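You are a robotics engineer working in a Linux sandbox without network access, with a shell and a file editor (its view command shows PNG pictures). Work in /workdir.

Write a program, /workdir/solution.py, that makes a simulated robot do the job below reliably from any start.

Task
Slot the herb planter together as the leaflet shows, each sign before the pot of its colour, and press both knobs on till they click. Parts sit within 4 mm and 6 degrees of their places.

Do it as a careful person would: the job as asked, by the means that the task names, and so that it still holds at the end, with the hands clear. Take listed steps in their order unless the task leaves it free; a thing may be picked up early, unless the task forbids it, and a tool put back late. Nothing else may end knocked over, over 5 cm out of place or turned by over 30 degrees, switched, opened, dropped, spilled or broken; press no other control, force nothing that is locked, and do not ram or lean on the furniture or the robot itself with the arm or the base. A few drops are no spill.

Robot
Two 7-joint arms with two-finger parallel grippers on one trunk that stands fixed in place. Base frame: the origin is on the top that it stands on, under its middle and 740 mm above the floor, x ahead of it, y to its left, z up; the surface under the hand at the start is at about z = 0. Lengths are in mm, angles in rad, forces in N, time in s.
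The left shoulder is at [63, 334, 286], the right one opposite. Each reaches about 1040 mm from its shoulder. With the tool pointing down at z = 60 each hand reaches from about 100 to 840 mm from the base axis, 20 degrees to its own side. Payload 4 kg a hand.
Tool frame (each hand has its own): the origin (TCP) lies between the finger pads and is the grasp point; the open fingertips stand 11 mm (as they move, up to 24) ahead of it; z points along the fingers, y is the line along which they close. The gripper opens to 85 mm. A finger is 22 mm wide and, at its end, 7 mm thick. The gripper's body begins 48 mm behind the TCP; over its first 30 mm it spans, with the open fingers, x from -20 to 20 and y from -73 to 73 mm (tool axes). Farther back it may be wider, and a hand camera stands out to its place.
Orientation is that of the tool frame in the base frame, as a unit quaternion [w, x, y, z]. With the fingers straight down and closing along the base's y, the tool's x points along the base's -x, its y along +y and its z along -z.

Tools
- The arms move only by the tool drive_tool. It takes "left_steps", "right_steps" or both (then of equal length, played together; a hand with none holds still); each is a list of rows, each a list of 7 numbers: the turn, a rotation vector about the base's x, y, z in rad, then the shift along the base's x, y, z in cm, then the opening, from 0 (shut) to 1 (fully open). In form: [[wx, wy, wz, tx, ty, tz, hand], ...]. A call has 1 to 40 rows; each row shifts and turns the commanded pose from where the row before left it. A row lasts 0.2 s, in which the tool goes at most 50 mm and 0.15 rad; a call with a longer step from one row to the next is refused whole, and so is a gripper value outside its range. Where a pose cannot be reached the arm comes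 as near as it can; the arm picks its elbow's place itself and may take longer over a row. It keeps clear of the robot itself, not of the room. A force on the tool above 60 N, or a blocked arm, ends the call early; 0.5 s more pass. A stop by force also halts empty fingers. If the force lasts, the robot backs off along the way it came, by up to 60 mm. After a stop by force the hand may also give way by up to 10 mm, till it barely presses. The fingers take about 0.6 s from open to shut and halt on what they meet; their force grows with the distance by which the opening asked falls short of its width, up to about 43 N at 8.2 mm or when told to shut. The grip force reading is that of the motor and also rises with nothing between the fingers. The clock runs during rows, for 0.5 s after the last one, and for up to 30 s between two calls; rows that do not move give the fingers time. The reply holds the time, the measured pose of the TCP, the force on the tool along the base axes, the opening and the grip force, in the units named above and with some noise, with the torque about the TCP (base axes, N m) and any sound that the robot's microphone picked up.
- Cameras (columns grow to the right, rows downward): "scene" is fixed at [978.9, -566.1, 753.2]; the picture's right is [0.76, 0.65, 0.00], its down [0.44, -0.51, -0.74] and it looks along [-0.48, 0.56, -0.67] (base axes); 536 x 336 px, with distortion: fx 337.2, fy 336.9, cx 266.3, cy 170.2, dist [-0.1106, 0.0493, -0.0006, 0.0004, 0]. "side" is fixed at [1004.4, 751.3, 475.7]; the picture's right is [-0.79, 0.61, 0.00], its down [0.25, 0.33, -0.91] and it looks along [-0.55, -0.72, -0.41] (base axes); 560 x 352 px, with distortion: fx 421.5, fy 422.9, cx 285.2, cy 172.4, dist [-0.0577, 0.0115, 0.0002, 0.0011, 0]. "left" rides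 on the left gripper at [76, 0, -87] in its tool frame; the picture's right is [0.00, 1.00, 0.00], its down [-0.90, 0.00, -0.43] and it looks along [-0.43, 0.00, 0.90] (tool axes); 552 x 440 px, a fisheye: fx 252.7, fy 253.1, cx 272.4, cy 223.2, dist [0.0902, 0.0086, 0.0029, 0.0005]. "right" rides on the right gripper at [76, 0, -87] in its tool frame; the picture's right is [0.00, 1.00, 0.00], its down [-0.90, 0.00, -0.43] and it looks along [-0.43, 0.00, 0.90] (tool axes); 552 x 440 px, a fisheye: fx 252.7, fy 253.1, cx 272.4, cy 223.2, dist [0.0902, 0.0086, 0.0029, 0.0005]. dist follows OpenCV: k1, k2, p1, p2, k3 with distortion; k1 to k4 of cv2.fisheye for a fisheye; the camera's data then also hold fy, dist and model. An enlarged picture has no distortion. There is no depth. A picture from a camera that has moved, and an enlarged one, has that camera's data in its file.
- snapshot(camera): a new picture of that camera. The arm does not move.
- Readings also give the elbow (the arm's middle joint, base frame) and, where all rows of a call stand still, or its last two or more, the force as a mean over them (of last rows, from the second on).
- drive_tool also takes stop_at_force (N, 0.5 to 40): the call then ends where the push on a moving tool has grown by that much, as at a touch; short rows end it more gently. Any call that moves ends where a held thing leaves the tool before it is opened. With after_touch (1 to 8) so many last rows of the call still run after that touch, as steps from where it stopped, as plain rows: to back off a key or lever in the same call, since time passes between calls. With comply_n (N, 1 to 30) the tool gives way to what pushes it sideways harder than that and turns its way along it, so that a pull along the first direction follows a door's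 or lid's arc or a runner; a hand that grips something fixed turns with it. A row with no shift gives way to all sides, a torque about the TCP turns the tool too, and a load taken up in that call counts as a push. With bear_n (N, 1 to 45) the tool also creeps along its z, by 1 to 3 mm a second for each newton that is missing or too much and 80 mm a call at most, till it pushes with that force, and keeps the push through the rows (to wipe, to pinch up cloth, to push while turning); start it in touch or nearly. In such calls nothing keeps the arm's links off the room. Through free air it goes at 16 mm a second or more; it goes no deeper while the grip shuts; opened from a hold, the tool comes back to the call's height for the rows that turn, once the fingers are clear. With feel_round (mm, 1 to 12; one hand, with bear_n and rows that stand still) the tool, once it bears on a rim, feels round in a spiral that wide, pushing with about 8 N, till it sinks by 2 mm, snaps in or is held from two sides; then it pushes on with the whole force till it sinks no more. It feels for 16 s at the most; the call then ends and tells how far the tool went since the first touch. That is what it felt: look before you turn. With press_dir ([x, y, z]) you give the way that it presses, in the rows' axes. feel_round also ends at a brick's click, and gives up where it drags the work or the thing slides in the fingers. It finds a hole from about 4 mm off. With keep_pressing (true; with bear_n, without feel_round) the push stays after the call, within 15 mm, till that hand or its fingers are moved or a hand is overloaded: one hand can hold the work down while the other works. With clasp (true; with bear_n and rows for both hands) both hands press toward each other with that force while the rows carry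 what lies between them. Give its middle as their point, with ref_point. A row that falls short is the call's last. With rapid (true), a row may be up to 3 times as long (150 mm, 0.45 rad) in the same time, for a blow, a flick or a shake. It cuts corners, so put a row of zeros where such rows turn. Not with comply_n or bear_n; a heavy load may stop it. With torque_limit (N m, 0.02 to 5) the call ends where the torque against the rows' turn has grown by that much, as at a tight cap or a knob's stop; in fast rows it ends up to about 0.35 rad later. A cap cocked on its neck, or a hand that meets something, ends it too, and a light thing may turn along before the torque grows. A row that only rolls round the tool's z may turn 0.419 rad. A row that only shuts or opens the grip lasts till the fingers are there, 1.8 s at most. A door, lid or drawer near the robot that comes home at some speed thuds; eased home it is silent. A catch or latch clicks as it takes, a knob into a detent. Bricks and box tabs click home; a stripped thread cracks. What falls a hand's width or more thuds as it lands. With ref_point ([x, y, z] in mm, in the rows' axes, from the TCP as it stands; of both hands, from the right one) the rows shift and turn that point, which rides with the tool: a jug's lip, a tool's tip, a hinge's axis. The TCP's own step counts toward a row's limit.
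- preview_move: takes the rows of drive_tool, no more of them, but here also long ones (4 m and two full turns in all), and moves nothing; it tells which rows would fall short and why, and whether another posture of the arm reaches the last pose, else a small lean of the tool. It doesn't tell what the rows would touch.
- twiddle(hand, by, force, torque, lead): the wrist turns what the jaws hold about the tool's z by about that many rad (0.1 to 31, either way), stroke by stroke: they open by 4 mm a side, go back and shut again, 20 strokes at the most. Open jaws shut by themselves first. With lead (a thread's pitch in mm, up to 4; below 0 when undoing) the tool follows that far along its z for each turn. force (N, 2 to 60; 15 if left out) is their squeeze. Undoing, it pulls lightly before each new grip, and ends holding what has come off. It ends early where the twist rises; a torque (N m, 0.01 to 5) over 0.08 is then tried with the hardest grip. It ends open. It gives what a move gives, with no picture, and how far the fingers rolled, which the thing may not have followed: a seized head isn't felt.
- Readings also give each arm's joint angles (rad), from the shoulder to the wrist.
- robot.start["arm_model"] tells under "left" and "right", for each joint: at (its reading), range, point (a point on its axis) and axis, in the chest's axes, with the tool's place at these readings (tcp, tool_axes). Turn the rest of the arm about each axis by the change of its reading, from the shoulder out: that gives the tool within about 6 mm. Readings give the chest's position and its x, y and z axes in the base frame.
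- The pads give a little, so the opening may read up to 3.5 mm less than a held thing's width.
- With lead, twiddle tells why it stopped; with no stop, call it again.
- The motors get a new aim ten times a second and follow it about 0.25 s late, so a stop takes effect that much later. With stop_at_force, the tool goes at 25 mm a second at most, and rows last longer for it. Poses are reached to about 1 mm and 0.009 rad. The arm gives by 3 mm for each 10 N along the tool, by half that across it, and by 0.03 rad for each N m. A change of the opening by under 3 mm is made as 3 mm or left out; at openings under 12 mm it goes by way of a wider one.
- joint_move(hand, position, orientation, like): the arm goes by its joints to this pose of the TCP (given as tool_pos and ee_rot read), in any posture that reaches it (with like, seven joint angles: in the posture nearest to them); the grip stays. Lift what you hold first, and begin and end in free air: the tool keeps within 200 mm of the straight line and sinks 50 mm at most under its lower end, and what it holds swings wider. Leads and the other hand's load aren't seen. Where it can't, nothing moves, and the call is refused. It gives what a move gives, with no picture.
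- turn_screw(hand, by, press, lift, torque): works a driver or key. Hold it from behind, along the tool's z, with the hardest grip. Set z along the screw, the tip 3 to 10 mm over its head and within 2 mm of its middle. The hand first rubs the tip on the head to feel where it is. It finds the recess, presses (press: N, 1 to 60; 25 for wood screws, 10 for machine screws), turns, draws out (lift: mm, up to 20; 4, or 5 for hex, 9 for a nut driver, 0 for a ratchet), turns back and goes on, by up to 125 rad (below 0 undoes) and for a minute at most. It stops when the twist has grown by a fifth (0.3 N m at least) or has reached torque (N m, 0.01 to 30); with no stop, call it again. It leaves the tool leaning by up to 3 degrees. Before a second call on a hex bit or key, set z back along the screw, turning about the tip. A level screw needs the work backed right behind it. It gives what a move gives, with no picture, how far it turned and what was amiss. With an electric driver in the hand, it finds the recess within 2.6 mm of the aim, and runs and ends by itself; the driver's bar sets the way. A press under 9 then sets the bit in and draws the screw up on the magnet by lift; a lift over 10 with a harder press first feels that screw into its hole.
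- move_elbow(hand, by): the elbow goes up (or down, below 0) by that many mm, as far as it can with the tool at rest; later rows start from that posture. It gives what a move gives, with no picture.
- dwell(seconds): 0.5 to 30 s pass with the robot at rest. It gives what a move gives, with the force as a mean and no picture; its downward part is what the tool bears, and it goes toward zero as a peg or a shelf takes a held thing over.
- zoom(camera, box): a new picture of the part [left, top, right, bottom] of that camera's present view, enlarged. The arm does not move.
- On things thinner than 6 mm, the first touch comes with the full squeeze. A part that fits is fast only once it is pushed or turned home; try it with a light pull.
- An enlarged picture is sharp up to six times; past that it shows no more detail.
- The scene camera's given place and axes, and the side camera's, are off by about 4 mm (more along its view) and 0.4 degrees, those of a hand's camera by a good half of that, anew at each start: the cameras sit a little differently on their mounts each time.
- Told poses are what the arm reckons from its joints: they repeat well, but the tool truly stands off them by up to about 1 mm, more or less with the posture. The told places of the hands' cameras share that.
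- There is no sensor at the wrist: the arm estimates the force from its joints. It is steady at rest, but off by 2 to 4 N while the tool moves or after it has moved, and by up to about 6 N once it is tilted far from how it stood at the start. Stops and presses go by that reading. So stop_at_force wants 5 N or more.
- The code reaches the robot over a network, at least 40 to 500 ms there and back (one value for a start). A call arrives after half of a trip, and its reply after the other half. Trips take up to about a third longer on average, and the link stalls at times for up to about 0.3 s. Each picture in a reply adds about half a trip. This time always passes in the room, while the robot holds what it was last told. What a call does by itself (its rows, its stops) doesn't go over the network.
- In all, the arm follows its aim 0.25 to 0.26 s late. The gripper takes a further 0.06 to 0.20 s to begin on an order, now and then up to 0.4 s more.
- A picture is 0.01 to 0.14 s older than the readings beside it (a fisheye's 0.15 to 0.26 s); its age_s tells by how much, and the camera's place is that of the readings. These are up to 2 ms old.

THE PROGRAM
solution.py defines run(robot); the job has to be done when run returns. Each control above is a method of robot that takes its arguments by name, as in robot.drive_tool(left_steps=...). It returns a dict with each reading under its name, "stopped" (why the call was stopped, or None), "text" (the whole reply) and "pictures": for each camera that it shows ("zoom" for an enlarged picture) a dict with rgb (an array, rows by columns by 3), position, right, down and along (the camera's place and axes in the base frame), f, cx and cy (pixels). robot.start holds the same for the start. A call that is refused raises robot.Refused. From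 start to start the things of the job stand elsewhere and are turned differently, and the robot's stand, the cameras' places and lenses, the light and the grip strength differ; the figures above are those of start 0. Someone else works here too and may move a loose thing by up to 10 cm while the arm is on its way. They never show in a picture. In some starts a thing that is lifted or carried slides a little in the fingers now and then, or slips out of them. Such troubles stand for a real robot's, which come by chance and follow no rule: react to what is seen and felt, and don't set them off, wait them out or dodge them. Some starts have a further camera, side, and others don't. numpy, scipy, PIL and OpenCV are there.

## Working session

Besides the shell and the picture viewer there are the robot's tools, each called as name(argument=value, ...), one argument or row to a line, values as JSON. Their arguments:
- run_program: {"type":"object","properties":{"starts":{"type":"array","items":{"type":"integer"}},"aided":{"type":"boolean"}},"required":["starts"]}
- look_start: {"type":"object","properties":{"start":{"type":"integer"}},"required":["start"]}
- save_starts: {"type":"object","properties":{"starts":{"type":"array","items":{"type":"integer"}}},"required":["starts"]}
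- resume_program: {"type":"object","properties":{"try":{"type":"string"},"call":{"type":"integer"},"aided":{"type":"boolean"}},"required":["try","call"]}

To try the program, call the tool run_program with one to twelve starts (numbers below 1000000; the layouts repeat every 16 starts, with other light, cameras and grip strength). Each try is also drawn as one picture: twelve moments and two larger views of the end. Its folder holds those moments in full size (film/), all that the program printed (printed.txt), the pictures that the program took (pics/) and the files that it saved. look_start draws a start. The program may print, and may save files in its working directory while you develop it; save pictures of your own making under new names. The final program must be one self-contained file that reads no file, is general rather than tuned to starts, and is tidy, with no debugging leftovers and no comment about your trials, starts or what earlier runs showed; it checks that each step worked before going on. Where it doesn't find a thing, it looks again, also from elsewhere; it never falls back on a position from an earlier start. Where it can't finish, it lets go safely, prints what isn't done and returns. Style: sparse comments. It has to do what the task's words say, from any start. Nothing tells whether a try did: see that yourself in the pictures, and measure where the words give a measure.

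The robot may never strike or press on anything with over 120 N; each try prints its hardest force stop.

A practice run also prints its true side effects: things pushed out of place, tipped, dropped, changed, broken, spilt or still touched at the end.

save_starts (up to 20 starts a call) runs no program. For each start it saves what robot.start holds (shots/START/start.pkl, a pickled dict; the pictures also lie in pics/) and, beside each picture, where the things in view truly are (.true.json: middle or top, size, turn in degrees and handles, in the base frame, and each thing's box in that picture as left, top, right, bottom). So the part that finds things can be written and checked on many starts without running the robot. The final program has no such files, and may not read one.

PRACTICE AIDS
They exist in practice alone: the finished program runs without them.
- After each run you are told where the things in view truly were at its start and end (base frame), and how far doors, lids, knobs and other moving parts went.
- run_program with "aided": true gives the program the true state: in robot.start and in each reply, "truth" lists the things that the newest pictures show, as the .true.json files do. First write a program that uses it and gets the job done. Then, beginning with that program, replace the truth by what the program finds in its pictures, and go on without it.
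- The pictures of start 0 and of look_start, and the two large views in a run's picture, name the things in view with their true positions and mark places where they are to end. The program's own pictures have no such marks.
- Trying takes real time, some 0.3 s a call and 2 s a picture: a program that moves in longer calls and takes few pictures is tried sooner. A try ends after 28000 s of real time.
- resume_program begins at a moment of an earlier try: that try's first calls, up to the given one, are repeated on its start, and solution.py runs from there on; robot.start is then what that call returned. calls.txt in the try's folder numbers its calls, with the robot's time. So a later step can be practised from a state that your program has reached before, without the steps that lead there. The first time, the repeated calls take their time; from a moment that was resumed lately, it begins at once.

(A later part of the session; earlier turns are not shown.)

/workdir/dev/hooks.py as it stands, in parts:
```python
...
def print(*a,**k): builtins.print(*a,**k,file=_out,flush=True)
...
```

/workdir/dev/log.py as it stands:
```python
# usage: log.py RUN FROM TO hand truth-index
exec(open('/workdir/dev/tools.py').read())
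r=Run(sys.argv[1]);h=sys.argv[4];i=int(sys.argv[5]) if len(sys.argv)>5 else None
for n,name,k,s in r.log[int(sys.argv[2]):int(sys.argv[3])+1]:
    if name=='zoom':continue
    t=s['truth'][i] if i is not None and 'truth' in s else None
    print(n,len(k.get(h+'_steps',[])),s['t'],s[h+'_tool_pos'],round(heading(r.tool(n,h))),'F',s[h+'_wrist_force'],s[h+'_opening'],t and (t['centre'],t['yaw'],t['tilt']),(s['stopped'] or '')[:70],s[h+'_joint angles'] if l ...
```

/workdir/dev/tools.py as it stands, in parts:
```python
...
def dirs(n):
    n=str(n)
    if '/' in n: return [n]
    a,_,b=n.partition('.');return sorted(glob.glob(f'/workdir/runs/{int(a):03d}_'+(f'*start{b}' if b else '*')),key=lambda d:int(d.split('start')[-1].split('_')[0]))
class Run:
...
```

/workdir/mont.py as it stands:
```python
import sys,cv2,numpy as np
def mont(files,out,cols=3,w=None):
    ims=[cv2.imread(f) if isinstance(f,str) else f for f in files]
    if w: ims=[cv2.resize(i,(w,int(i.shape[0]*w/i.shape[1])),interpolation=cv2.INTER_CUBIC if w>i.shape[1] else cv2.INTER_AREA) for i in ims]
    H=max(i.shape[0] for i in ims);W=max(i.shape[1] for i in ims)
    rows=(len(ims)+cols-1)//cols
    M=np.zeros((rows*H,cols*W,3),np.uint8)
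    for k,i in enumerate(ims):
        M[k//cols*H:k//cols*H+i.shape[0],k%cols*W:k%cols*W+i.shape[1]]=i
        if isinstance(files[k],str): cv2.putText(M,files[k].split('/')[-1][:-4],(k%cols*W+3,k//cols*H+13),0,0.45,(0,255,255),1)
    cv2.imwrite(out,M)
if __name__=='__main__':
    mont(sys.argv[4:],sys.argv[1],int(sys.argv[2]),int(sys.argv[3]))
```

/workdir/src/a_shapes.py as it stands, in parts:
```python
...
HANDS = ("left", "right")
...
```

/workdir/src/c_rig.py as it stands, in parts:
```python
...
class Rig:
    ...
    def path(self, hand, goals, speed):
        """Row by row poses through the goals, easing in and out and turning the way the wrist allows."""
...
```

```bash
cd /workdir
python3 - <<'E'
exec(open('/workdir/dev/tools.py').read())
import collections,re
for d in dirs(11):
    r=Run(d);keys=collections.Counter(k for l in r.log for k in l[3])
    rare=[k for k,c in keys.items() if c<40 and k not in('arm_model','every row is in reach','left hand would fall short')]
    print(d,rare)
    for n,name,k,s in r.log:
        for q in rare:
            if q in s and 'mean' not in q: print('  ',n,name,{a:b for a,b in k.items() if 'steps' not in a},q,str(s[q])[:100])
r=Run('11.7')
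for n in (416,417): print(r.log[n][3]['text'])
E
python3 dev/log.py 11.7 405 423 left 13;python3 dev/log.py 11.12 402 413 left 13
```

```text
/workdir/runs/011_start7 ['3.76 times; it has an f, cx and cy of its own', '1.57 times; it has an f, cx and cy of its own', '3.65 times; it has an f, cx and cy of its own', '1.62 times; it has an f, cx and cy of its own', '0.92 times; it has an f, cx and cy of its own', '2.75 times; it has an f, cx and cy of its own', '2.09 times; it has an f, cx and cy of its own', '1.88 times; it has an f, cx and cy of its own', '2.60 times; it has an f, cx and cy of its own', '1.01 times; it has an f, cx and cy of its own', '3.20 times; it has an f, cx and cy of its own', '2.16 times; it has an f, cx and cy of its own', '2.74 times; it has an f, cx and cy of its own', '2.15 times; it has an f, cx and cy of its own', '3.18 times; it has an f, cx and cy of its own', '3.08 times; it has an f, cx and cy of its own', '2.29 times; it has an f, cx and cy of its own', '2.40 times; it has an f, cx and cy of its own', '2.99 times; it has an f, cx and cy of its own', '2.18 times; it has an f, cx and cy of its own', '3.17 times; it has an f, cx and cy of its own', '4.65 times; it has an f, cx and cy of its own', '4.27 times; it has an f, cx and cy of its own', '3.53 times; it has an f, cx and cy of its own', '5.33 times; it has an f, cx and cy of its own', '4.60 times; it has an f, cx and cy of its own', 'left_mean force', 'right_mean force', '1.29 times; it has an f, cx and cy of its own', '4.31 times; it has an f, cx and cy of its own', '3.62 times; it has an f, cx and cy of its own', '3.97 times; it has an f, cx and cy of its own', '3.86 times; it has an f, cx and cy of its own', '3.42 times; it has an f, cx and cy of its own', '2.93 times; it has an f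, cx and cy of its own', '6.22 times; it has an f, cx and cy of its own', '3.33 times; it has an f, cx and cy of its own', '3.54 times; it has an f, cx and cy of its own', '5.23 times; it has an f, cx and cy of its own', '4.73 times; it has an f, cx and cy of its own', '1.26 times; it has an f, cx and cy of its own', '5.47 times; it has an f, cx and cy of its own', '2.65 times; it has an f, cx and cy of its own', '1.24 times; it has an f, cx and cy of its own', '3.94 times; it has an f, cx and cy of its own', '5.59 times; it has an f, cx and cy of its own', '2.83 times; it has an f, cx and cy of its own', 'stopped in row 9 (left hand)', '2.96 times; it has an f, cx and cy of its own', '5.87 times; it has an f, cx and cy of its own', '4.03 times; it has an f, cx and cy of its own', '1.00 times; it has an f, cx and cy of its own', '6.76 times; it has an f, cx and cy of its own', '3.25 times; it has an f, cx and cy of its own', '0.79 times; it has an f, cx and cy of its own', '5.81 times; it has an f, cx and cy of its own', '3.22 times; it has an f, cx and cy of its own', '4.12 times; it has an f, cx and cy of its own', '3.36 times; it has an f, cx and cy of its own', '5.35 times; it has an f, cx and cy of its own', '2.84 times; it has an f, cx and cy of its own', '4.38 times; it has an f, cx and cy of its own', '3.67 times; it has an f, cx and cy of its own', '0.94 times; it has an f, cx and cy of its own', '5.88 times; it has an f, cx and cy of its own', '4.66 times; it has an f, cx and cy of its own', '0.99 times; it has an f, cx and cy of its own', '3.39 times; it has an f, cx and cy of its own', '5.84 times; it has an f, cx and cy of its own', '4.75 times; it has an f, cx and cy of its own', '3.50 times; it has an f, cx and cy of its own', '2.82 times; it has an f, cx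 and cy of its own', '5.17 times; it has an f, cx and cy of its own', '3.82 times; it has an f, cx and cy of its own', '5.54 times; it has an f, cx and cy of its own', '4.40 times; it has an f, cx and cy of its own', '0.51 times; it has an f, cx and cy of its own', '5.80 times; it has an f, cx and cy of its own', '2.78 times; it has an f, cx and cy of its own', '3.51 times; it has an f, cx and cy of its own', '4.00 times; it has an f, cx and cy of its own', '3.41 times; it has an f, cx and cy of its own', '2.62 times; it has an f, cx and cy of its own', '2.88 times; it has an f, cx and cy of its own', '3.28 times; it has an f, cx and cy of its own', '3.55 times; it has an f, cx and cy of its own', 'stopped in row 12 (right hand)', '1.20 times; it has an f, cx and cy of its own', '4.90 times; it has an f, cx and cy of its own', '4.83 times; it has an f, cx and cy of its own', '3.85 times; it has an f, cx and cy of its own', '6.84 times; it has an f, cx and cy of its own', '6.82 times; it has an f, cx and cy of its own', '2.20 times; it has an f, cx and cy of its own', '6.08 times; it has an f, cx and cy of its own', '4.09 times; it has an f, cx and cy of its own', '3.47 times; it has an f, cx and cy of its own', '2.19 times; it has an f, cx and cy of its own', '5.50 times; it has an f, cx and cy of its own', '4.35 times; it has an f, cx and cy of its own', '3.84 times; it has an f, cx and cy of its own', '2.98 times; it has an f, cx and cy of its own', '6.85 times; it has an f, cx and cy of its own', '3.89 times; it has an f, cx and cy of its own', '6.78 times; it has an f, cx and cy of its own', '6.96 times; it has an f, cx and cy of its own', '6.10 times; it has an f, cx and cy of its own', '4.58 times; it has an f, cx and cy of its own', '3.24 times; it has an f, cx and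 cy of its own', '5.51 times; it has an f, cx and cy of its own', '4.91 times; it has an f, cx and cy of its own', '6.87 times; it has an f, cx and cy of its own', '5.97 times; it has an f, cx and cy of its own', '6.06 times; it has an f, cx and cy of its own', '5.25 times; it has an f, cx and cy of its own', '3.06 times; it has an f, cx and cy of its own', '5.49 times; it has an f, cx and cy of its own', '5.60 times; it has an f, cx and cy of its own', '6.89 times; it has an f, cx and cy of its own', '6.37 times; it has an f, cx and cy of its own', '4.21 times; it has an f, cx and cy of its own', '6.93 times; it has an f, cx and cy of its own', '2.44 times; it has an f, cx and cy of its own', '5.76 times; it has an f, cx and cy of its own', '4.61 times; it has an f, cx and cy of its own', '3.73 times; it has an f, cx and cy of its own', '5.16 times; it has an f, cx and cy of its own', '4.95 times; it has an f, cx and cy of its own', '4.17 times; it has an f, cx and cy of its own', '6.31 times; it has an f, cx and cy of its own', '4.23 times; it has an f, cx and cy of its own', '6.79 times; it has an f, cx and cy of its own', '6.92 times; it has an f, cx and cy of its own', '2.46 times; it has an f, cx and cy of its own', '5.27 times; it has an f, cx and cy of its own', '3.44 times; it has an f, cx and cy of its own', '2.45 times; it has an f, cx and cy of its own', '6.74 times; it has an f, cx and cy of its own', '4.22 times; it has an f, cx and cy of its own', '6.69 times; it has an f, cx and cy of its own', '6.90 times; it has an f, cx and cy of its own', '5.77 times; it has an f, cx and cy of its own', '3.23 times; it has an f, cx and cy of its own', '2.43 times; it has an f, cx and cy of its own', '6.88 times; it has an f, cx and cy of its own', '6.98 times; it has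 an f, cx and cy of its own', '3.46 times; it has an f, cx and cy of its own', '0.81 times; it has an f, cx and cy of its own', '2.92 times; it has an f, cx and cy of its own', '2.63 times; it has an f, cx and cy of its own', '4.81 times; it has an f, cx and cy of its own', '2.54 times; it has an f, cx and cy of its own', '3.74 times; it has an f, cx and cy of its own', '5.82 times; it has an f, cx and cy of its own', '6.03 times; it has an f, cx and cy of its own', '6.35 times; it has an f, cx and cy of its own', '6.50 times; it has an f, cx and cy of its own', '2.97 times; it has an f, cx and cy of its own', '3.49 times; it has an f, cx and cy of its own', '4.19 times; it has an f, cx and cy of its own', '3.75 times; it has an f, cx and cy of its own', 'heard', '4.46 times; it has an f, cx and cy of its own', '6.41 times; it has an f, cx and cy of its own', '6.49 times; it has an f, cx and cy of its own', '4.84 times; it has an f, cx and cy of its own', '5.24 times; it has an f, cx and cy of its own', '2.57 times; it has an f, cx and cy of its own', '2.77 times; it has an f, cx and cy of its own', '4.54 times; it has an f, cx and cy of its own']
   1 zoom {'camera': 'left', 'box': [186.3, 206.9, 322.1, 342.8]} 3.76 times; it has an f, cx and cy of its own 
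   4 zoom {'camera': 'right', 'box': [134.0, 0.0, 397.3, 263.2]} 1.57 times; it has an f, cx and cy of its own 
   5 zoom {'camera': 'scene', 'box': [153.9, 84.6, 295.5, 173.4]} 3.65 times; it has an f, cx and cy of its own 
   6 zoom {'camera': 'side', 'box': [24.5, 141.1, 360.0, 352.0]} 1.62 times; it has an f, cx and cy of its own 
   7 zoom {'camera': 'left', 'box': [294.7, 5.2, 552.0, 262.5]} 0.92 times; it has an f, cx and cy of its own 
   8 zoom {'camera': 'right', 'box': [0.0, 4.8, 257.7, 262.5]} 0.92 times; it has an f, cx and cy of its own 
   9 zoom {'camera': 'scene', 'box': [170.3, 115.0, 359.9, 233.8]} 2.75 times; it has an f, cx and cy of its own 
   10 zoom {'camera': 'side', 'box': [166.3, 154.1, 430.4, 320.1]} 2.09 times; it has an f, cx and cy of its own 
   11 zoom {'camera': 'left', 'box': [139.7, 0.0, 403.1, 263.5]} 1.57 times; it has an f, cx and cy of its own 
   12 zoom {'camera': 'scene', 'box': [190.5, 158.4, 457.2, 325.6]} 1.88 times; it has an f, cx and cy of its own 
   13 zoom {'camera': 'side', 'box': [264.9, 129.2, 477.5, 262.8]} 2.60 times; it has an f, cx and cy of its own 
   14 zoom {'camera': 'left', 'box': [337.4, 220.1, 550.0, 432.7]} 1.01 times; it has an f, cx and cy of its own 
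   15 zoom {'camera': 'right', 'box': [0.0, 220.0, 214.4, 434.3]} 1.01 times; it has an f, cx and cy of its own 
   21 zoom {'camera': 'right', 'box': [195.3, 177.2, 355.1, 337.0]} 3.20 times; it has an f, cx and cy of its own 
   22 zoom {'camera': 'right', 'box': [170.8, 0.0, 361.7, 190.8]} 2.16 times; it has an f, cx and cy of its own 
   24 zoom {'camera': 'right', 'box': [267.9, 111.5, 439.2, 282.8]} 2.74 times; it has an f, cx and cy of its own 
   25 zoom {'camera': 'right', 'box': [101.0, 89.2, 275.5, 263.7]} 2.60 times; it has an f, cx and cy of its own 
   27 zoom {'camera': 'right', 'box': [203.8, 3.7, 393.3, 193.2]} 2.15 times; it has an f, cx and cy of its own 
   28 zoom {'camera': 'right', 'box': [169.1, 173.6, 329.5, 333.9]} 3.18 times; it has an f, cx and cy of its own 
   32 zoom {'camera': 'left', 'box': [243.3, 159.1, 405.5, 321.3]} 3.08 times; it has an f, cx and cy of its own 
   33 zoom {'camera': 'left', 'box': [118.4, 30.6, 302.7, 214.9]} 2.29 times; it has an f, cx and cy of its own 
   35 zoom {'camera': 'left', 'box': [255.0, 49.7, 436.4, 231.1]} 2.40 times; it has an f, cx and cy of its own 
   36 zoom {'camera': 'left', 'box': [123.5, 145.1, 288.1, 309.7]} 2.99 times; it has an f, cx and cy of its own 
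   38 zoom {'camera': 'left', 'box': [143.0, 10.1, 331.2, 198.2]} 2.18 times; it has an f, cx and cy of its own 
   39 zoom {'camera': 'left', 'box': [222.1, 172.9, 382.3, 333.0]} 3.17 times; it has an f, cx and cy of its own 
   41 zoom {'camera': 'scene', 'box': [196.1, 137.2, 308.9, 207.9]} 4.65 times; it has an f, cx and cy of its own 
   42 zoom {'camera': 'side', 'box': [252.6, 186.3, 382.8, 268.1]} 4.27 times; it has an f, cx and cy of its own 
   44 zoom {'camera': 'left', 'box': [200.9, 120.3, 347.9, 267.2]} 3.53 times; it has an f, cx and cy of its own 
   45 zoom {'camera': 'scene', 'box': [290.3, 188.4, 386.8, 248.8]} 5.33 times; it has an f, cx and cy of its own 
   46 zoom {'camera': 'side', 'box': [317.2, 115.9, 437.9, 191.8]} 4.60 times; it has an f, cx and cy of its own 
   54 zoom {'camera': 'left', 'box': [115.3, 111.8, 433.5, 430.0]} 1.29 times; it has an f, cx and cy of its own 
   55 zoom {'camera': 'left', 'box': [213.7, 129.4, 335.5, 251.2]} 4.31 times; it has an f, cx and cy of its own 
   56 zoom {'camera': 'scene', 'box': [177.9, 110.8, 322.1, 201.2]} 3.62 times; it has an f, cx and cy of its own 
   57 zoom {'camera': 'side', 'box': [230.9, 143.0, 411.6, 256.5]} 3.08 times; it has an f, cx and cy of its own 
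   59 zoom {'camera': 'left', 'box': [114.8, 111.9, 432.5, 429.6]} 1.29 times; it has an f, cx and cy of its own 
   60 zoom {'camera': 'left', 'box': [207.8, 131.4, 340.0, 263.6]} 3.97 times; it has an f, cx and cy of its own 
   61 zoom {'camera': 'scene', 'box': [182.0, 115.9, 317.8, 201.0]} 3.86 times; it has an f, cx and cy of its own 
   62 zoom {'camera': 'side', 'box': [239.7, 154.4, 402.4, 256.6]} 3.42 times; it has an f, cx and cy of its own 
   66 zoom {'camera': 'left', 'box': [187.3, 111.4, 361.2, 285.3]} 2.93 times; it has an f, cx and cy of its own 
   67 zoom {'camera': 'scene', 'box': [184.0, 115.1, 268.0, 167.8]} 6.22 times; it has an f, cx and cy of its own 
   68 zoom {'camera': 'side', 'box': [220.6, 154.2, 387.7, 259.3]} 3.33 times; it has an f, cx and cy of its own 
   70 zoom {'camera': 'left', 'box': [201.1, 118.9, 347.5, 265.3]} 3.54 times; it has an f, cx and cy of its own 
   71 zoom {'camera': 'scene', 'box': [302.0, 200.2, 399.0, 261.0]} 5.23 times; it has an f, cx and cy of its own 
   72 zoom {'camera': 'side', 'box': [326.9, 113.9, 444.1, 187.6]} 4.73 times; it has an f, cx and cy of its own 
   80 zoom {'camera': 'left', 'box': [110.8, 110.9, 433.3, 433.4]} 1.26 times; it has an f, cx and cy of its own 
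   81 zoom {'camera': 'left', 'box': [210.7, 129.6, 333.8, 252.6]} 4.27 times; it has an f, cx and cy of its own 
   82 zoom {'camera': 'scene', 'box': [201.8, 140.7, 297.9, 200.9]} 5.47 times; it has an f, cx and cy of its own 
   83 zoom {'camera': 'side', 'box': [216.0, 124.8, 425.8, 256.7]} 2.65 times; it has an f, cx and cy of its own 
   85 zoom {'camera': 'left', 'box': [112.3, 110.8, 437.6, 436.1]} 1.24 times; it has an f, cx and cy of its own 
   86 zoom {'camera': 'left', 'box': [206.7, 131.1, 340.0, 264.4]} 3.94 times; it has an f, cx and cy of its own 
   87 zoom {'camera': 'scene', 'box': [203.0, 142.0, 296.9, 200.9]} 5.59 times; it has an f, cx and cy of its own 
   88 zoom {'camera': 'side', 'box': [222.7, 133.3, 418.9, 256.7]} 2.83 times; it has an f, cx and cy of its own 
   91 drive_tool {'stop_at_force': 8} stopped in row 9 (left hand) the force on the tool changed by as much as was asked; the commanded pose now lies on the row's line
   94 zoom {'camera': 'left', 'box': [188.7, 111.6, 361.2, 284.1]} 2.96 times; it has an f, cx and cy of its own 
   95 zoom {'camera': 'scene', 'box': [227.3, 144.5, 317.2, 200.8]} 5.87 times; it has an f, cx and cy of its own 
   96 zoom {'camera': 'side', 'box': [275.3, 133.4, 413.2, 220.1]} 4.03 times; it has an f, cx and cy of its own 
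   99 zoom {'camera': 'right', 'box': [81.9, 0.0, 458.7, 376.8]} 1.00 times; it has an f, cx and cy of its own 
   100 zoom {'camera': 'scene', 'box': [190.1, 90.9, 266.7, 138.9]} 6.76 times; it has an f, cx and cy of its own 
   101 zoom {'camera': 'side', 'box': [86.7, 205.4, 254.6, 311.0]} 3.25 times; it has an f, cx and cy of its own 
< truncated lines 62-1565 >
...ox': [161.2, 149.1, 385.0, 372.9]} 2.14 times; it has an f, cx and cy of its own 
   203 zoom {'camera': 'left', 'box': [222.5, 169.3, 323.2, 270.0]} 5.37 times; it has an f, cx and cy of its own 
   204 zoom {'camera': 'scene', 'box': [220.2, 162.1, 317.3, 222.9]} 5.42 times; it has an f, cx and cy of its own 
   205 zoom {'camera': 'side', 'box': [205.9, 130.1, 333.4, 210.3]} 4.36 times; it has an f, cx and cy of its own 
   210 zoom {'camera': 'left', 'box': [183.3, 140.5, 361.3, 318.5]} 2.90 times; it has an f, cx and cy of its own 
   211 zoom {'camera': 'scene', 'box': [228.8, 170.6, 305.4, 218.6]} 6.88 times; it has an f, cx and cy of its own 
   212 zoom {'camera': 'side', 'box': [205.2, 143.3, 285.2, 193.6]} 6.96 times; it has an f, cx and cy of its own 
   214 zoom {'camera': 'left', 'box': [204.6, 159.2, 343.7, 298.3]} 3.81 times; it has an f, cx and cy of its own 
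   215 zoom {'camera': 'scene', 'box': [256.6, 113.0, 333.1, 161.0]} 6.83 times; it has an f, cx and cy of its own 
   216 zoom {'camera': 'side', 'box': [334.8, 176.7, 438.1, 241.6]} 5.36 times; it has an f, cx and cy of its own 
   224 zoom {'camera': 'left', 'box': [161.2, 151.4, 384.3, 374.5]} 2.14 times; it has an f, cx and cy of its own 
   225 zoom {'camera': 'left', 'box': [226.9, 164.1, 317.2, 254.4]} 5.98 times; it has an f, cx and cy of its own 
   226 zoom {'camera': 'scene', 'box': [208.3, 147.2, 329.2, 222.9]} 4.35 times; it has an f, cx and cy of its own 
   227 zoom {'camera': 'side', 'box': [201.2, 124.2, 338.2, 210.3]} 4.06 times; it has an f, cx and cy of its own 
   229 zoom {'camera': 'left', 'box': [160.6, 149.4, 384.7, 373.4]} 2.14 times; it has an f, cx and cy of its own 
   230 zoom {'camera': 'left', 'box': [222.1, 169.5, 321.9, 269.3]} 5.42 times; it has an f, cx and cy of its own 
   231 zoom {'camera': 'scene', 'box': [212.6, 152.4, 325.1, 222.9]} 4.67 times; it has an f, cx and cy of its own 
   232 zoom {'camera': 'side', 'box': [207.5, 132.2, 331.8, 210.3]} 4.48 times; it has an f, cx and cy of its own 
   236 zoom {'camera': 'left', 'box': [182.7, 142.9, 362.7, 322.9]} 2.86 times; it has an f, cx and cy of its own 
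   237 zoom {'camera': 'scene', 'box': [230.8, 156.5, 307.4, 204.5]} 6.89 times; it has an f, cx and cy of its own 
   238 zoom {'camera': 'side', 'box': [229.9, 146.6, 310.9, 197.5]} 6.89 times; it has an f, cx and cy of its own 
   240 zoom {'camera': 'left', 'box': [205.2, 157.6, 344.0, 296.4]} 3.82 times; it has an f, cx and cy of its own 
   241 zoom {'camera': 'scene', 'box': [268.6, 124.2, 345.2, 172.2]} 6.86 times; it has an f, cx and cy of its own 
   242 zoom {'camera': 'side', 'box': [292.7, 179.8, 399.1, 246.6]} 5.22 times; it has an f, cx and cy of its own 
   250 zoom {'camera': 'left', 'box': [163.1, 150.0, 385.6, 372.5]} 2.16 times; it has an f, cx and cy of its own 
   251 zoom {'camera': 'left', 'box': [227.8, 163.9, 317.9, 254.0]} 5.99 times; it has an f, cx and cy of its own 
   252 zoom {'camera': 'scene', 'box': [199.2, 135.5, 338.6, 222.9]} 3.76 times; it has an f, cx and cy of its own 
   253 zoom {'camera': 'side', 'box': [203.4, 127.0, 336.0, 210.4]} 4.19 times; it has an f, cx and cy of its own 
   255 zoom {'camera': 'left', 'box': [161.5, 148.4, 384.8, 371.7]} 2.15 times; it has an f, cx and cy of its own 
   256 zoom {'camera': 'left', 'box': [223.0, 169.3, 323.2, 269.5]} 5.40 times; it has an f, cx and cy of its own 
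   257 zoom {'camera': 'scene', 'box': [203.5, 140.9, 334.3, 222.8]} 4.02 times; it has an f, cx and cy of its own 
   258 zoom {'camera': 'side', 'box': [210.2, 135.5, 329.3, 210.4]} 4.67 times; it has an f, cx and cy of its own 
   269 zoom {'camera': 'left', 'box': [182.5, 141.2, 359.7, 318.4]} 2.92 times; it has an f, cx and cy of its own 
   270 zoom {'camera': 'scene', 'box': [232.4, 143.7, 309.0, 191.7]} 6.89 times; it has an f, cx and cy of its own 
   271 zoom {'camera': 'side', 'box': [255.3, 149.6, 338.2, 201.7]} 6.74 times; it has an f, cx and cy of its own 
   273 zoom {'camera': 'left', 'box': [210.7, 162.8, 338.4, 290.6]} 4.18 times; it has an f, cx and cy of its own 
   274 zoom {'camera': 'scene', 'box': [284.1, 138.4, 360.7, 186.4]} 6.83 times; it has an f, cx and cy of its own 
   275 zoom {'camera': 'side', 'box': [250.9, 189.9, 344.4, 248.6]} 5.96 times; it has an f, cx and cy of its own 
   283 zoom {'camera': 'left', 'box': [174.3, 160.3, 376.9, 362.9]} 2.42 times; it has an f, cx and cy of its own 
   284 zoom {'camera': 'left', 'box': [225.4, 166.7, 320.0, 261.4]} 5.71 times; it has an f, cx and cy of its own 
   285 zoom {'camera': 'scene', 'box': [220.4, 162.1, 317.5, 222.9]} 5.42 times; it has an f, cx and cy of its own 
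   286 zoom {'camera': 'side', 'box': [206.5, 131.1, 332.7, 210.4]} 4.41 times; it has an f, cx and cy of its own 
   288 zoom {'camera': 'left', 'box': [171.2, 157.8, 375.9, 362.6]} 2.39 times; it has an f, cx and cy of its own 
   289 zoom {'camera': 'left', 'box': [219.0, 175.5, 324.0, 280.6]} 5.14 times; it has an f, cx and cy of its own 
   290 zoom {'camera': 'scene', 'box': [220.2, 162.1, 317.4, 223.0]} 5.41 times; it has an f, cx and cy of its own 
   291 zoom {'camera': 'side', 'box': [211.2, 138.1, 328.0, 211.5]} 4.78 times; it has an f, cx and cy of its own 
   297 zoom {'camera': 'left', 'box': [197.0, 144.5, 348.0, 295.5]} 3.49 times; it has an f, cx and cy of its own 
   298 zoom {'camera': 'scene', 'box': [240.9, 166.7, 317.4, 214.7]} 6.87 times; it has an f, cx and cy of its own 
   299 zoom {'camera': 'side', 'box': [198.8, 142.8, 278.8, 193.1]} 6.96 times; it has an f, cx and cy of its own 
   301 zoom {'camera': 'left', 'box': [210.6, 162.5, 338.3, 290.2]} 4.18 times; it has an f, cx and cy of its own 
   302 zoom {'camera': 'scene', 'box': [289.0, 127.6, 365.5, 175.6]} 6.82 times; it has an f, cx and cy of its own 
   303 zoom {'camera': 'side', 'box': [280.3, 199.9, 378.3, 261.4]} 5.67 times; it has an f, cx and cy of its own 
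   311 zoom {'camera': 'left', 'box': [174.1, 160.9, 376.5, 363.3]} 2.42 times; it has an f, cx and cy of its own 
   312 zoom {'camera': 'left', 'box': [225.4, 167.0, 320.2, 261.8]} 5.71 times; it has an f, cx and cy of its own 
   313 zoom {'camera': 'scene', 'box': [211.4, 151.0, 326.2, 222.9]} 4.58 times; it has an f, cx and cy of its own 
   314 zoom {'camera': 'side', 'box': [209.1, 134.1, 330.4, 210.3]} 4.60 times; it has an f, cx and cy of its own 
   316 zoom {'camera': 'left', 'box': [172.3, 158.3, 375.5, 361.6]} 2.41 times; it has an f, cx and cy of its own 
   317 zoom {'camera': 'left', 'box': [220.1, 174.7, 324.9, 279.5]} 5.15 times; it has an f, cx and cy of its own 
   318 zoom {'camera': 'scene', 'box': [215.9, 156.4, 322.1, 223.0]} 4.95 times; it has an f, cx and cy of its own 
   319 zoom {'camera': 'side', 'box': [211.1, 139.7, 327.9, 213.1]} 4.77 times; it has an f, cx and cy of its own 
   323 zoom {'camera': 'left', 'box': [196.1, 147.1, 346.4, 297.4]} 3.51 times; it has an f, cx and cy of its own 
   324 zoom {'camera': 'scene', 'box': [242.2, 152.8, 318.7, 200.8]} 6.88 times; it has an f, cx and cy of its own 
   325 zoom {'camera': 'side', 'box': [224.5, 146.6, 304.5, 196.8]} 6.98 times; it has an f, cx and cy of its own 
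   327 zoom {'camera': 'left', 'box': [210.8, 163.1, 338.5, 290.7]} 4.18 times; it has an f, cx and cy of its own 
   328 zoom {'camera': 'scene', 'box': [300.2, 120.0, 376.8, 168.0]} 6.79 times; it has an f, cx and cy of its own 
   329 zoom {'camera': 'side', 'box': [301.2, 216.0, 406.2, 282.0]} 5.25 times; it has an f, cx and cy of its own 
   337 zoom {'camera': 'left', 'box': [172.3, 161.2, 374.7, 363.6]} 2.42 times; it has an f, cx and cy of its own 
   338 zoom {'camera': 'left', 'box': [225.2, 167.1, 319.6, 261.5]} 5.73 times; it has an f, cx and cy of its own 
   339 zoom {'camera': 'scene', 'box': [201.9, 138.9, 336.0, 222.9]} 3.92 times; it has an f, cx and cy of its own 
   340 zoom {'camera': 'side', 'box': [211.0, 136.7, 328.2, 210.4]} 4.75 times; it has an f, cx and cy of its own 
   342 zoom {'camera': 'left', 'box': [172.0, 158.6, 374.5, 361.1]} 2.42 times; it has an f, cx and cy of its own 
   343 zoom {'camera': 'left', 'box': [219.6, 175.1, 323.8, 279.3]} 5.18 times; it has an f, cx and cy of its own 
   344 zoom {'camera': 'scene', 'box': [206.2, 144.3, 331.7, 223.0]} 4.18 times; it has an f, cx and cy of its own 
   345 zoom {'camera': 'side', 'box': [211.1, 141.2, 327.9, 214.7]} 4.76 times; it has an f, cx and cy of its own 
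   349 zoom {'camera': 'left', 'box': [198.1, 147.2, 346.8, 295.9]} 3.55 times; it has an f, cx and cy of its own 
   350 zoom {'camera': 'scene', 'box': [243.3, 140.3, 319.9, 188.3]} 6.88 times; it has an f, cx and cy of its own 
   351 zoom {'camera': 'side', 'box': [251.6, 150.7, 331.6, 201.0]} 6.98 times; it has an f, cx and cy of its own 
   354 zoom {'camera': 'right', 'box': [87.3, 0.0, 467.8, 380.5]} 0.98 times; it has an f, cx and cy of its own 
   355 zoom {'camera': 'scene', 'box': [137.7, 207.6, 271.5, 291.5]} 3.77 times; it has an f, cx and cy of its own 
   356 zoom {'camera': 'side', 'box': [171.8, 127.7, 251.8, 178.0]} 6.93 times; it has an f, cx and cy of its own 
   364 zoom {'camera': 'right', 'box': [57.2, 0.0, 495.8, 438.6]} 0.80 times; it has an f, cx and cy of its own 
   365 zoom {'camera': 'right', 'box': [237.9, 324.9, 316.8, 403.7]} 5.43 times; it has an f, cx and cy of its own 
   366 zoom {'camera': 'right', 'box': [207.1, 0.0, 343.2, 136.1]} 2.88 times; it has an f, cx and cy of its own 
   367 zoom {'camera': 'scene', 'box': [187.7, 121.0, 350.3, 223.0]} 3.22 times; it has an f, cx and cy of its own 
   368 zoom {'camera': 'side', 'box': [187.2, 106.9, 351.9, 210.4]} 3.37 times; it has an f, cx and cy of its own 
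   370 zoom {'camera': 'right', 'box': [51.7, 0.0, 488.5, 436.8]} 0.80 times; it has an f, cx and cy of its own 
   371 zoom {'camera': 'right', 'box': [233.1, 343.8, 315.3, 426.0]} 4.83 times; it has an f, cx and cy of its own 
   372 zoom {'camera': 'right', 'box': [188.6, 0.0, 348.1, 159.6]} 2.52 times; it has an f, cx and cy of its own 
   373 zoom {'camera': 'scene', 'box': [191.3, 126.6, 345.1, 223.0]} 3.41 times; it has an f, cx and cy of its own 
   374 zoom {'camera': 'side', 'box': [194.4, 115.1, 345.2, 209.9]} 3.69 times; it has an f, cx and cy of its own 
   382 zoom {'camera': 'right', 'box': [73.6, 0.0, 465.4, 391.7]} 0.94 times; it has an f, cx and cy of its own 
   383 zoom {'camera': 'scene', 'box': [214.9, 128.0, 322.8, 195.6]} 4.88 times; it has an f, cx and cy of its own 
   384 zoom {'camera': 'side', 'box': [209.9, 99.0, 332.4, 176.0]} 4.54 times; it has an f, cx and cy of its own 
   387 zoom {'camera': 'left', 'box': [231.8, 188.3, 318.1, 274.6]} 6.29 times; it has an f, cx and cy of its own 
   388 zoom {'camera': 'scene', 'box': [319.6, 118.5, 396.2, 166.5]} 6.76 times; it has an f, cx and cy of its own 
   389 zoom {'camera': 'side', 'box': [335.5, 274.5, 420.7, 328.1]} 6.35 times; it has an f, cx and cy of its own 
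   390 drive_tool {} the left forearm leant on something, up to 18 N 
   390 drive_tool {} stops so far 1
   390 drive_tool {} stopped in row 7 (left hand) the arm was blocked (forearm on something outside); the commanded pose is now the measured one
t: 531.2
left_tool_pos: [591.2, -98.9, 174.7]
left_ee_rot: [0.001, 0.622, 0.783, 0.006]
left_wrist_force: [-1.5, 1.2, 7.4]
left_wrist_torque: [-0.38, -0.17, -0.02]
left_opening: 21.6
left_grip_force: 41.8
left_joint angles: [0.661, 1.068, -0.094, 0.522, 0.094, 1.553, -2.508]
left_elbow: [354.1, 108.1, 488.9]
right_tool_pos: [489.4, -310.1, 319.4]
right_ee_rot: [-0.001, 1.0, 0.002, -0.003]
right_wrist_force: [0.3, -0.8, 0.8]
right_wrist_torque: [0.03, 0.13, -0.09]
right_opening: 36.4
right_grip_force: 0.0
right_joint angles: [0.541, 0.335, 0.709, 1.482, -0.218, 1.412, 0.18]
right_elbow: [185.1, -262.9, 682.1]
left joints allow a turn about the tool's z of: [5.76, -0.524]
chest position: [-0.0, 0.0, 285.7]
chest axes: [[1.0, 0.0, 0.0001], [0.0, 1.0, 0.0], [-0.0001, 0.0, 1.0]]
t: 533.0
left_tool_pos: [591.5, -99.5, 174.6]
left_ee_rot: [0.004, 0.622, 0.783, 0.005]
left_wrist_force: [-1.4, 1.5, 14.5]
left_mean force: [-1.45, 1.39, 12.74]
left_wrist_torque: [-0.24, 0.03, -0.04]
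left_opening: 21.6
left_grip_force: 41.8
left_joint angles: [0.661, 1.061, -0.093, 0.538, 0.093, 1.536, -2.51]
left_elbow: [353.0, 109.0, 492.2]
right_tool_pos: [489.3, -310.1, 319.5]
right_ee_rot: [-0.001, 1.0, 0.002, -0.003]
right_wrist_force: [0.3, -0.8, 0.8]
right_mean force: [0.32, -0.8, 0.77]
right_wrist_torque: [0.01, 0.13, -0.13]
right_opening: 36.4
right_grip_force: 0.1
right_joint angles: [0.541, 0.335, 0.709, 1.482, -0.218, 1.412, 0.18]
right_elbow: [185.1, -262.9, 682.1]
left joints allow a turn about the tool's z of: [5.76, -0.524]
chest position: [-0.1, 0.0, 285.7]
chest axes: [[1.0, 0.0, 0.0003], [0.0, 1.0, 0.0], [-0.0003, 0.0, 1.0]]
407 5 523.6 [591.2, -98.4, 187.9] 103 F [-1.0, 1.5, 0.1] 21.6 ([591.0, -97.0, 170.0], 25.0, 2)  
412 2 525.9 [590.5, -97.9, 186.8] 103 F [-0.2, 1.3, 0.1] 21.6 ([590.0, -97.0, 169.0], 25.0, 1)  
413 2 526.9 [590.7, -99.2, 186.3] 103 F [0.5, 1.6, 0.4] 21.6 ([591.0, -98.0, 168.0], 25.0, 1)  
414 2 527.9 [590.6, -97.7, 186.6] 103 F [0.1, 1.4, 0.5] 21.6 ([590.0, -96.0, 169.0], 25.0, 1)  
415 2 528.9 [590.4, -98.7, 186.4] 103 F [-0.4, 1.4, 0.7] 21.6 ([590.0, -98.0, 168.0], 25.0, 1)  
416 8 531.2 [591.2, -98.9, 174.7] 103 F [-1.5, 1.2, 7.4] 21.6 ([591.0, -98.0, 157.0], 25.0, 1)  
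417 6 533.0 [591.5, -99.5, 174.6] 103 F [-1.4, 1.5, 14.5] 21.6 ([591.0, -99.0, 157.0], 25.0, 1)  
418 6 534.9 [592.3, -102.6, 173.1] 103 F [-3.9, 1.5, 29.6] 21.6 ([592.0, -102.0, 155.0], 25.0, 1)  
419 6 536.7 [593.1, -104.6, 170.5] 103 F [-4.7, 0.4, 44.2] 21.6 ([593.0, -104.0, 155.0], 25.0, 2)  
420 1 537.5 [593.2, -104.5, 170.5] 103 F [-4.7, 0.5, 44.2] 21.6 ([593.0, -104.0, 155.0], 25.0, 2)  
421 2 539.8 [592.8, -103.1, 171.1] 103 F [-1.0, 0.8, 0.5] 31.6 ([592.0, -98.0, 156.0], 25.0, 0)  
422 6 541.6 [590.5, -98.2, 170.6] 103 F [-1.1, 2.3, 0.5] 31.6 ([592.0, -98.0, 156.0], 25.0, 0)  
423 6 543.5 [593.1, -104.0, 209.4] 103 F [-1.7, 1.0, 0.0] 31.6 ([592.0, -98.0, 156.0], 25.0, 0)  
406 8 544.8 [423.4, -84.7, 176.3] 136 F [0.0, -0.2, 5.8] 22.0 ([419.0, -80.0, 157.0], 93.0, 2)  
407 6 546.6 [423.5, -85.6, 175.1] 136 F [-1.7, -0.5, 14.8] 22.0 ([419.0, -81.0, 156.0], 93.0, 1)  
408 6 548.5 [424.2, -87.3, 170.7] 136 F [-4.4, -0.1, 30.0] 22.0 ([419.0, -83.0, 155.0], 93.0, 1)  
409 6 550.4 [423.9, -89.2, 170.2] 136 F [-5.8, 0.6, 46.1] 22.0 ([419.0, -85.0, 155.0], 93.0, 2)  
410 1 551.2 [423.9, -89.2, 170.2] 136 F [-5.8, 0.6, 46.0] 22.0 ([419.0, -85.0, 155.0], 93.0, 2)  
411 2 553.3 [423.3, -88.6, 170.8] 136 F [-0.6, 0.0, -2.3] 32.1 ([418.0, -80.0, 156.0], 92.0, 0)  
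412 6 555.6 [422.5, -82.9, 178.9] 136 F [0.3, 0.3, -1.1] 32.1 ([418.0, -80.0, 156.0], 92.0, 0)  
413 5 557.3 [423.7, -89.4, 209.0] 136 F [-0.9, 0.5, -2.9] 32.1 ([418.0, -80.0, 156.0], 92.0, 0)  
```

```bash
cd /workdir; cat > dev/notes.py <<'E'
# unusual lines in the replies of runs
exec(open('/workdir/dev/tools.py').read())
for d in [d for x in sys.argv[1:] for d in dirs(x)]:
    r=Run(d);base=set(r.log[0][3]);print(os.path.basename(d))
    for n,name,k,s in r.log:
        if name in('zoom','preview_move'):continue
        for q in s:
            if q not in base and 'mean' not in q and 'joints allow' not in q and 'as much as was asked' not in str(s[q]) and q!='stops so far': print('  ',n,k.get('bear_n',''),q[:60],':',str(s[q])[:70])
E
python3 dev/notes.py 11 | head -60; python3 dev/log.py 11.14 385 391 left 13 q; python3 dev/log.py 11.11 397 404 left 13 q; python3 dev/log.py 11.7 390 399 left 13 q
```

```text
011_start7
   418 30 heard : snap
   452 30 heard : snap
011_start8
   144  stopped in row 7 (right hand) : the held thing left the tool; the commanded pose is now the measured o
011_start9
011_start10
   141  heard : thud
   141  stopped in row 9 (right hand) : the held thing left the tool; the commanded pose is now the measured o
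   195  stopped in row 4 (left hand) : the held thing left the tool; the commanded pose is now the measured o
011_start11
   403  the left forearm leant on something, up to 23 N : 
   403  stopped in row 7 (left hand) : the arm was blocked; the commanded pose is now the measured one
011_start12
   407 15 heard : snap
   441 30 heard : snap
011_start13
   420 15 heard : snap
   452 30 heard : snap
011_start14
   390  the left forearm leant on something, up to 18 N : 
   390  stopped in row 7 (left hand) : the arm was blocked (forearm on something outside); the commanded pose
385 0 475.4 [490.4, 319.8, 319.6] 0 F [0.7, -0.7, 0.7] 10.6 ([631.0, 456.0, 12.0], -40.0, 26)  [-0.18, 0.312, -0.284, 1.459, 0.091, 1.386, -0.108]
386 22 480.8 [631.4, 456.2, 69.5] 90 F [-0.3, -0.1, 1.3] 36.1 ([631.0, 456.0, 12.0], -40.0, 26)  [-0.171, 0.878, 0.096, 1.286, -0.089, 0.981, -1.293]
390 7 483.1 [641.7, 463.4, 52.2] 95 F [0.1, 1.4, 0.3] 36.1 ([631.0, 456.0, 12.0], -40.0, 26) stopped in row 7 (left hand): the arm was blocked (forearm on somethin [-0.377, 1.234, -0.024, 0.646, -0.257, 1.623, -1.211]
398 0 537.3 [489.8, 319.7, 320.2] 0 F [-0.8, 1.3, -0.2] 10.8 ([590.0, 456.0, 12.0], 83.0, 26)  [0.117, 0.293, 0.133, 1.466, -0.038, 1.389, 0.017]
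399 22 542.8 [591.6, 456.9, 70.2] 90 F [0.3, 0.0, 1.6] 36.1 ([590.0, 456.0, 12.0], 83.0, 26)  [-0.007, 0.829, 0.408, 1.456, -0.374, 0.939, -1.045]
403 7 545.7 [591.2, 472.9, 49.7] 89 F [0.3, -0.8, 0.9] 36.1 ([590.0, 456.0, 12.0], 83.0, 26) stopped in row 7 (left hand): the arm was blocked; the commanded pose  [-0.379, 0.969, 0.19, 1.272, -0.578, 1.192, -0.761]
391 0 498.3 [489.8, 319.6, 319.9] 0 F [-1.6, 1.0, 1.9] 10.8 ([656.0, 437.0, 15.0], 12.0, 0)  [-0.431, 0.358, -0.653, 1.456, 0.218, 1.398, -0.23]
392 22 503.8 [657.0, 435.5, 72.6] 90 F [-2.6, 2.3, 0.1] 36.0 ([656.0, 437.0, 15.0], 12.0, 0)  [-0.262, 0.935, -0.183, 1.166, 0.171, 1.059, -1.503]
396 5 506.0 [656.6, 435.9, 54.2] 90 F [-1.4, 2.0, 1.4] 36.0 ([656.0, 437.0, 15.0], 12.0, 0)  [-0.26, 0.958, -0.176, 1.182, 0.171, 1.021, -1.503]
397 7 508.0 [656.7, 435.6, 32.3] 90 F [-1.0, 0.3, 1.4] 36.0 ([656.0, 437.0, 15.0], 12.0, 0)  [-0.257, 0.988, -0.168, 1.194, 0.173, 0.977, -1.504]
398 2 509.2 [656.7, 435.6, 32.2] 90 F [-1.0, 0.3, 1.4] 21.6 ([657.0, 437.0, 15.0], 12.0, 0)  [-0.257, 0.988, -0.168, 1.194, 0.173, 0.977, -1.504]
399 7 511.2 [657.2, 435.2, 57.4] 90 F [-1.1, 1.2, 0.1] 21.6 ([657.0, 436.0, 40.0], 12.0, 0)  [-0.255, 0.953, -0.169, 1.178, 0.164, 1.026, -1.499]
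```

```bash
cd /workdir
python3 - <<'E'
exec(open('/workdir/dev/tools.py').read())
ims=[]
for n in('11.7','11.10','11.13'):
    r=Run(n)
    for i,d in enumerate(r.dbg):
        if d[0] in('backs','leaflet') or d[0].startswith('fallen rail'): ims+=[r.files[v[0]] for v in d[2] if v[1] in HANDS][-1:]
        if d[0]=='survey': ims+=[r.files[v[0]] for v in d[2] if v[1] in HANDS][:1]
mont(ims,'/tmp/a.png',4,490)
E
```

```text
(no output)
```

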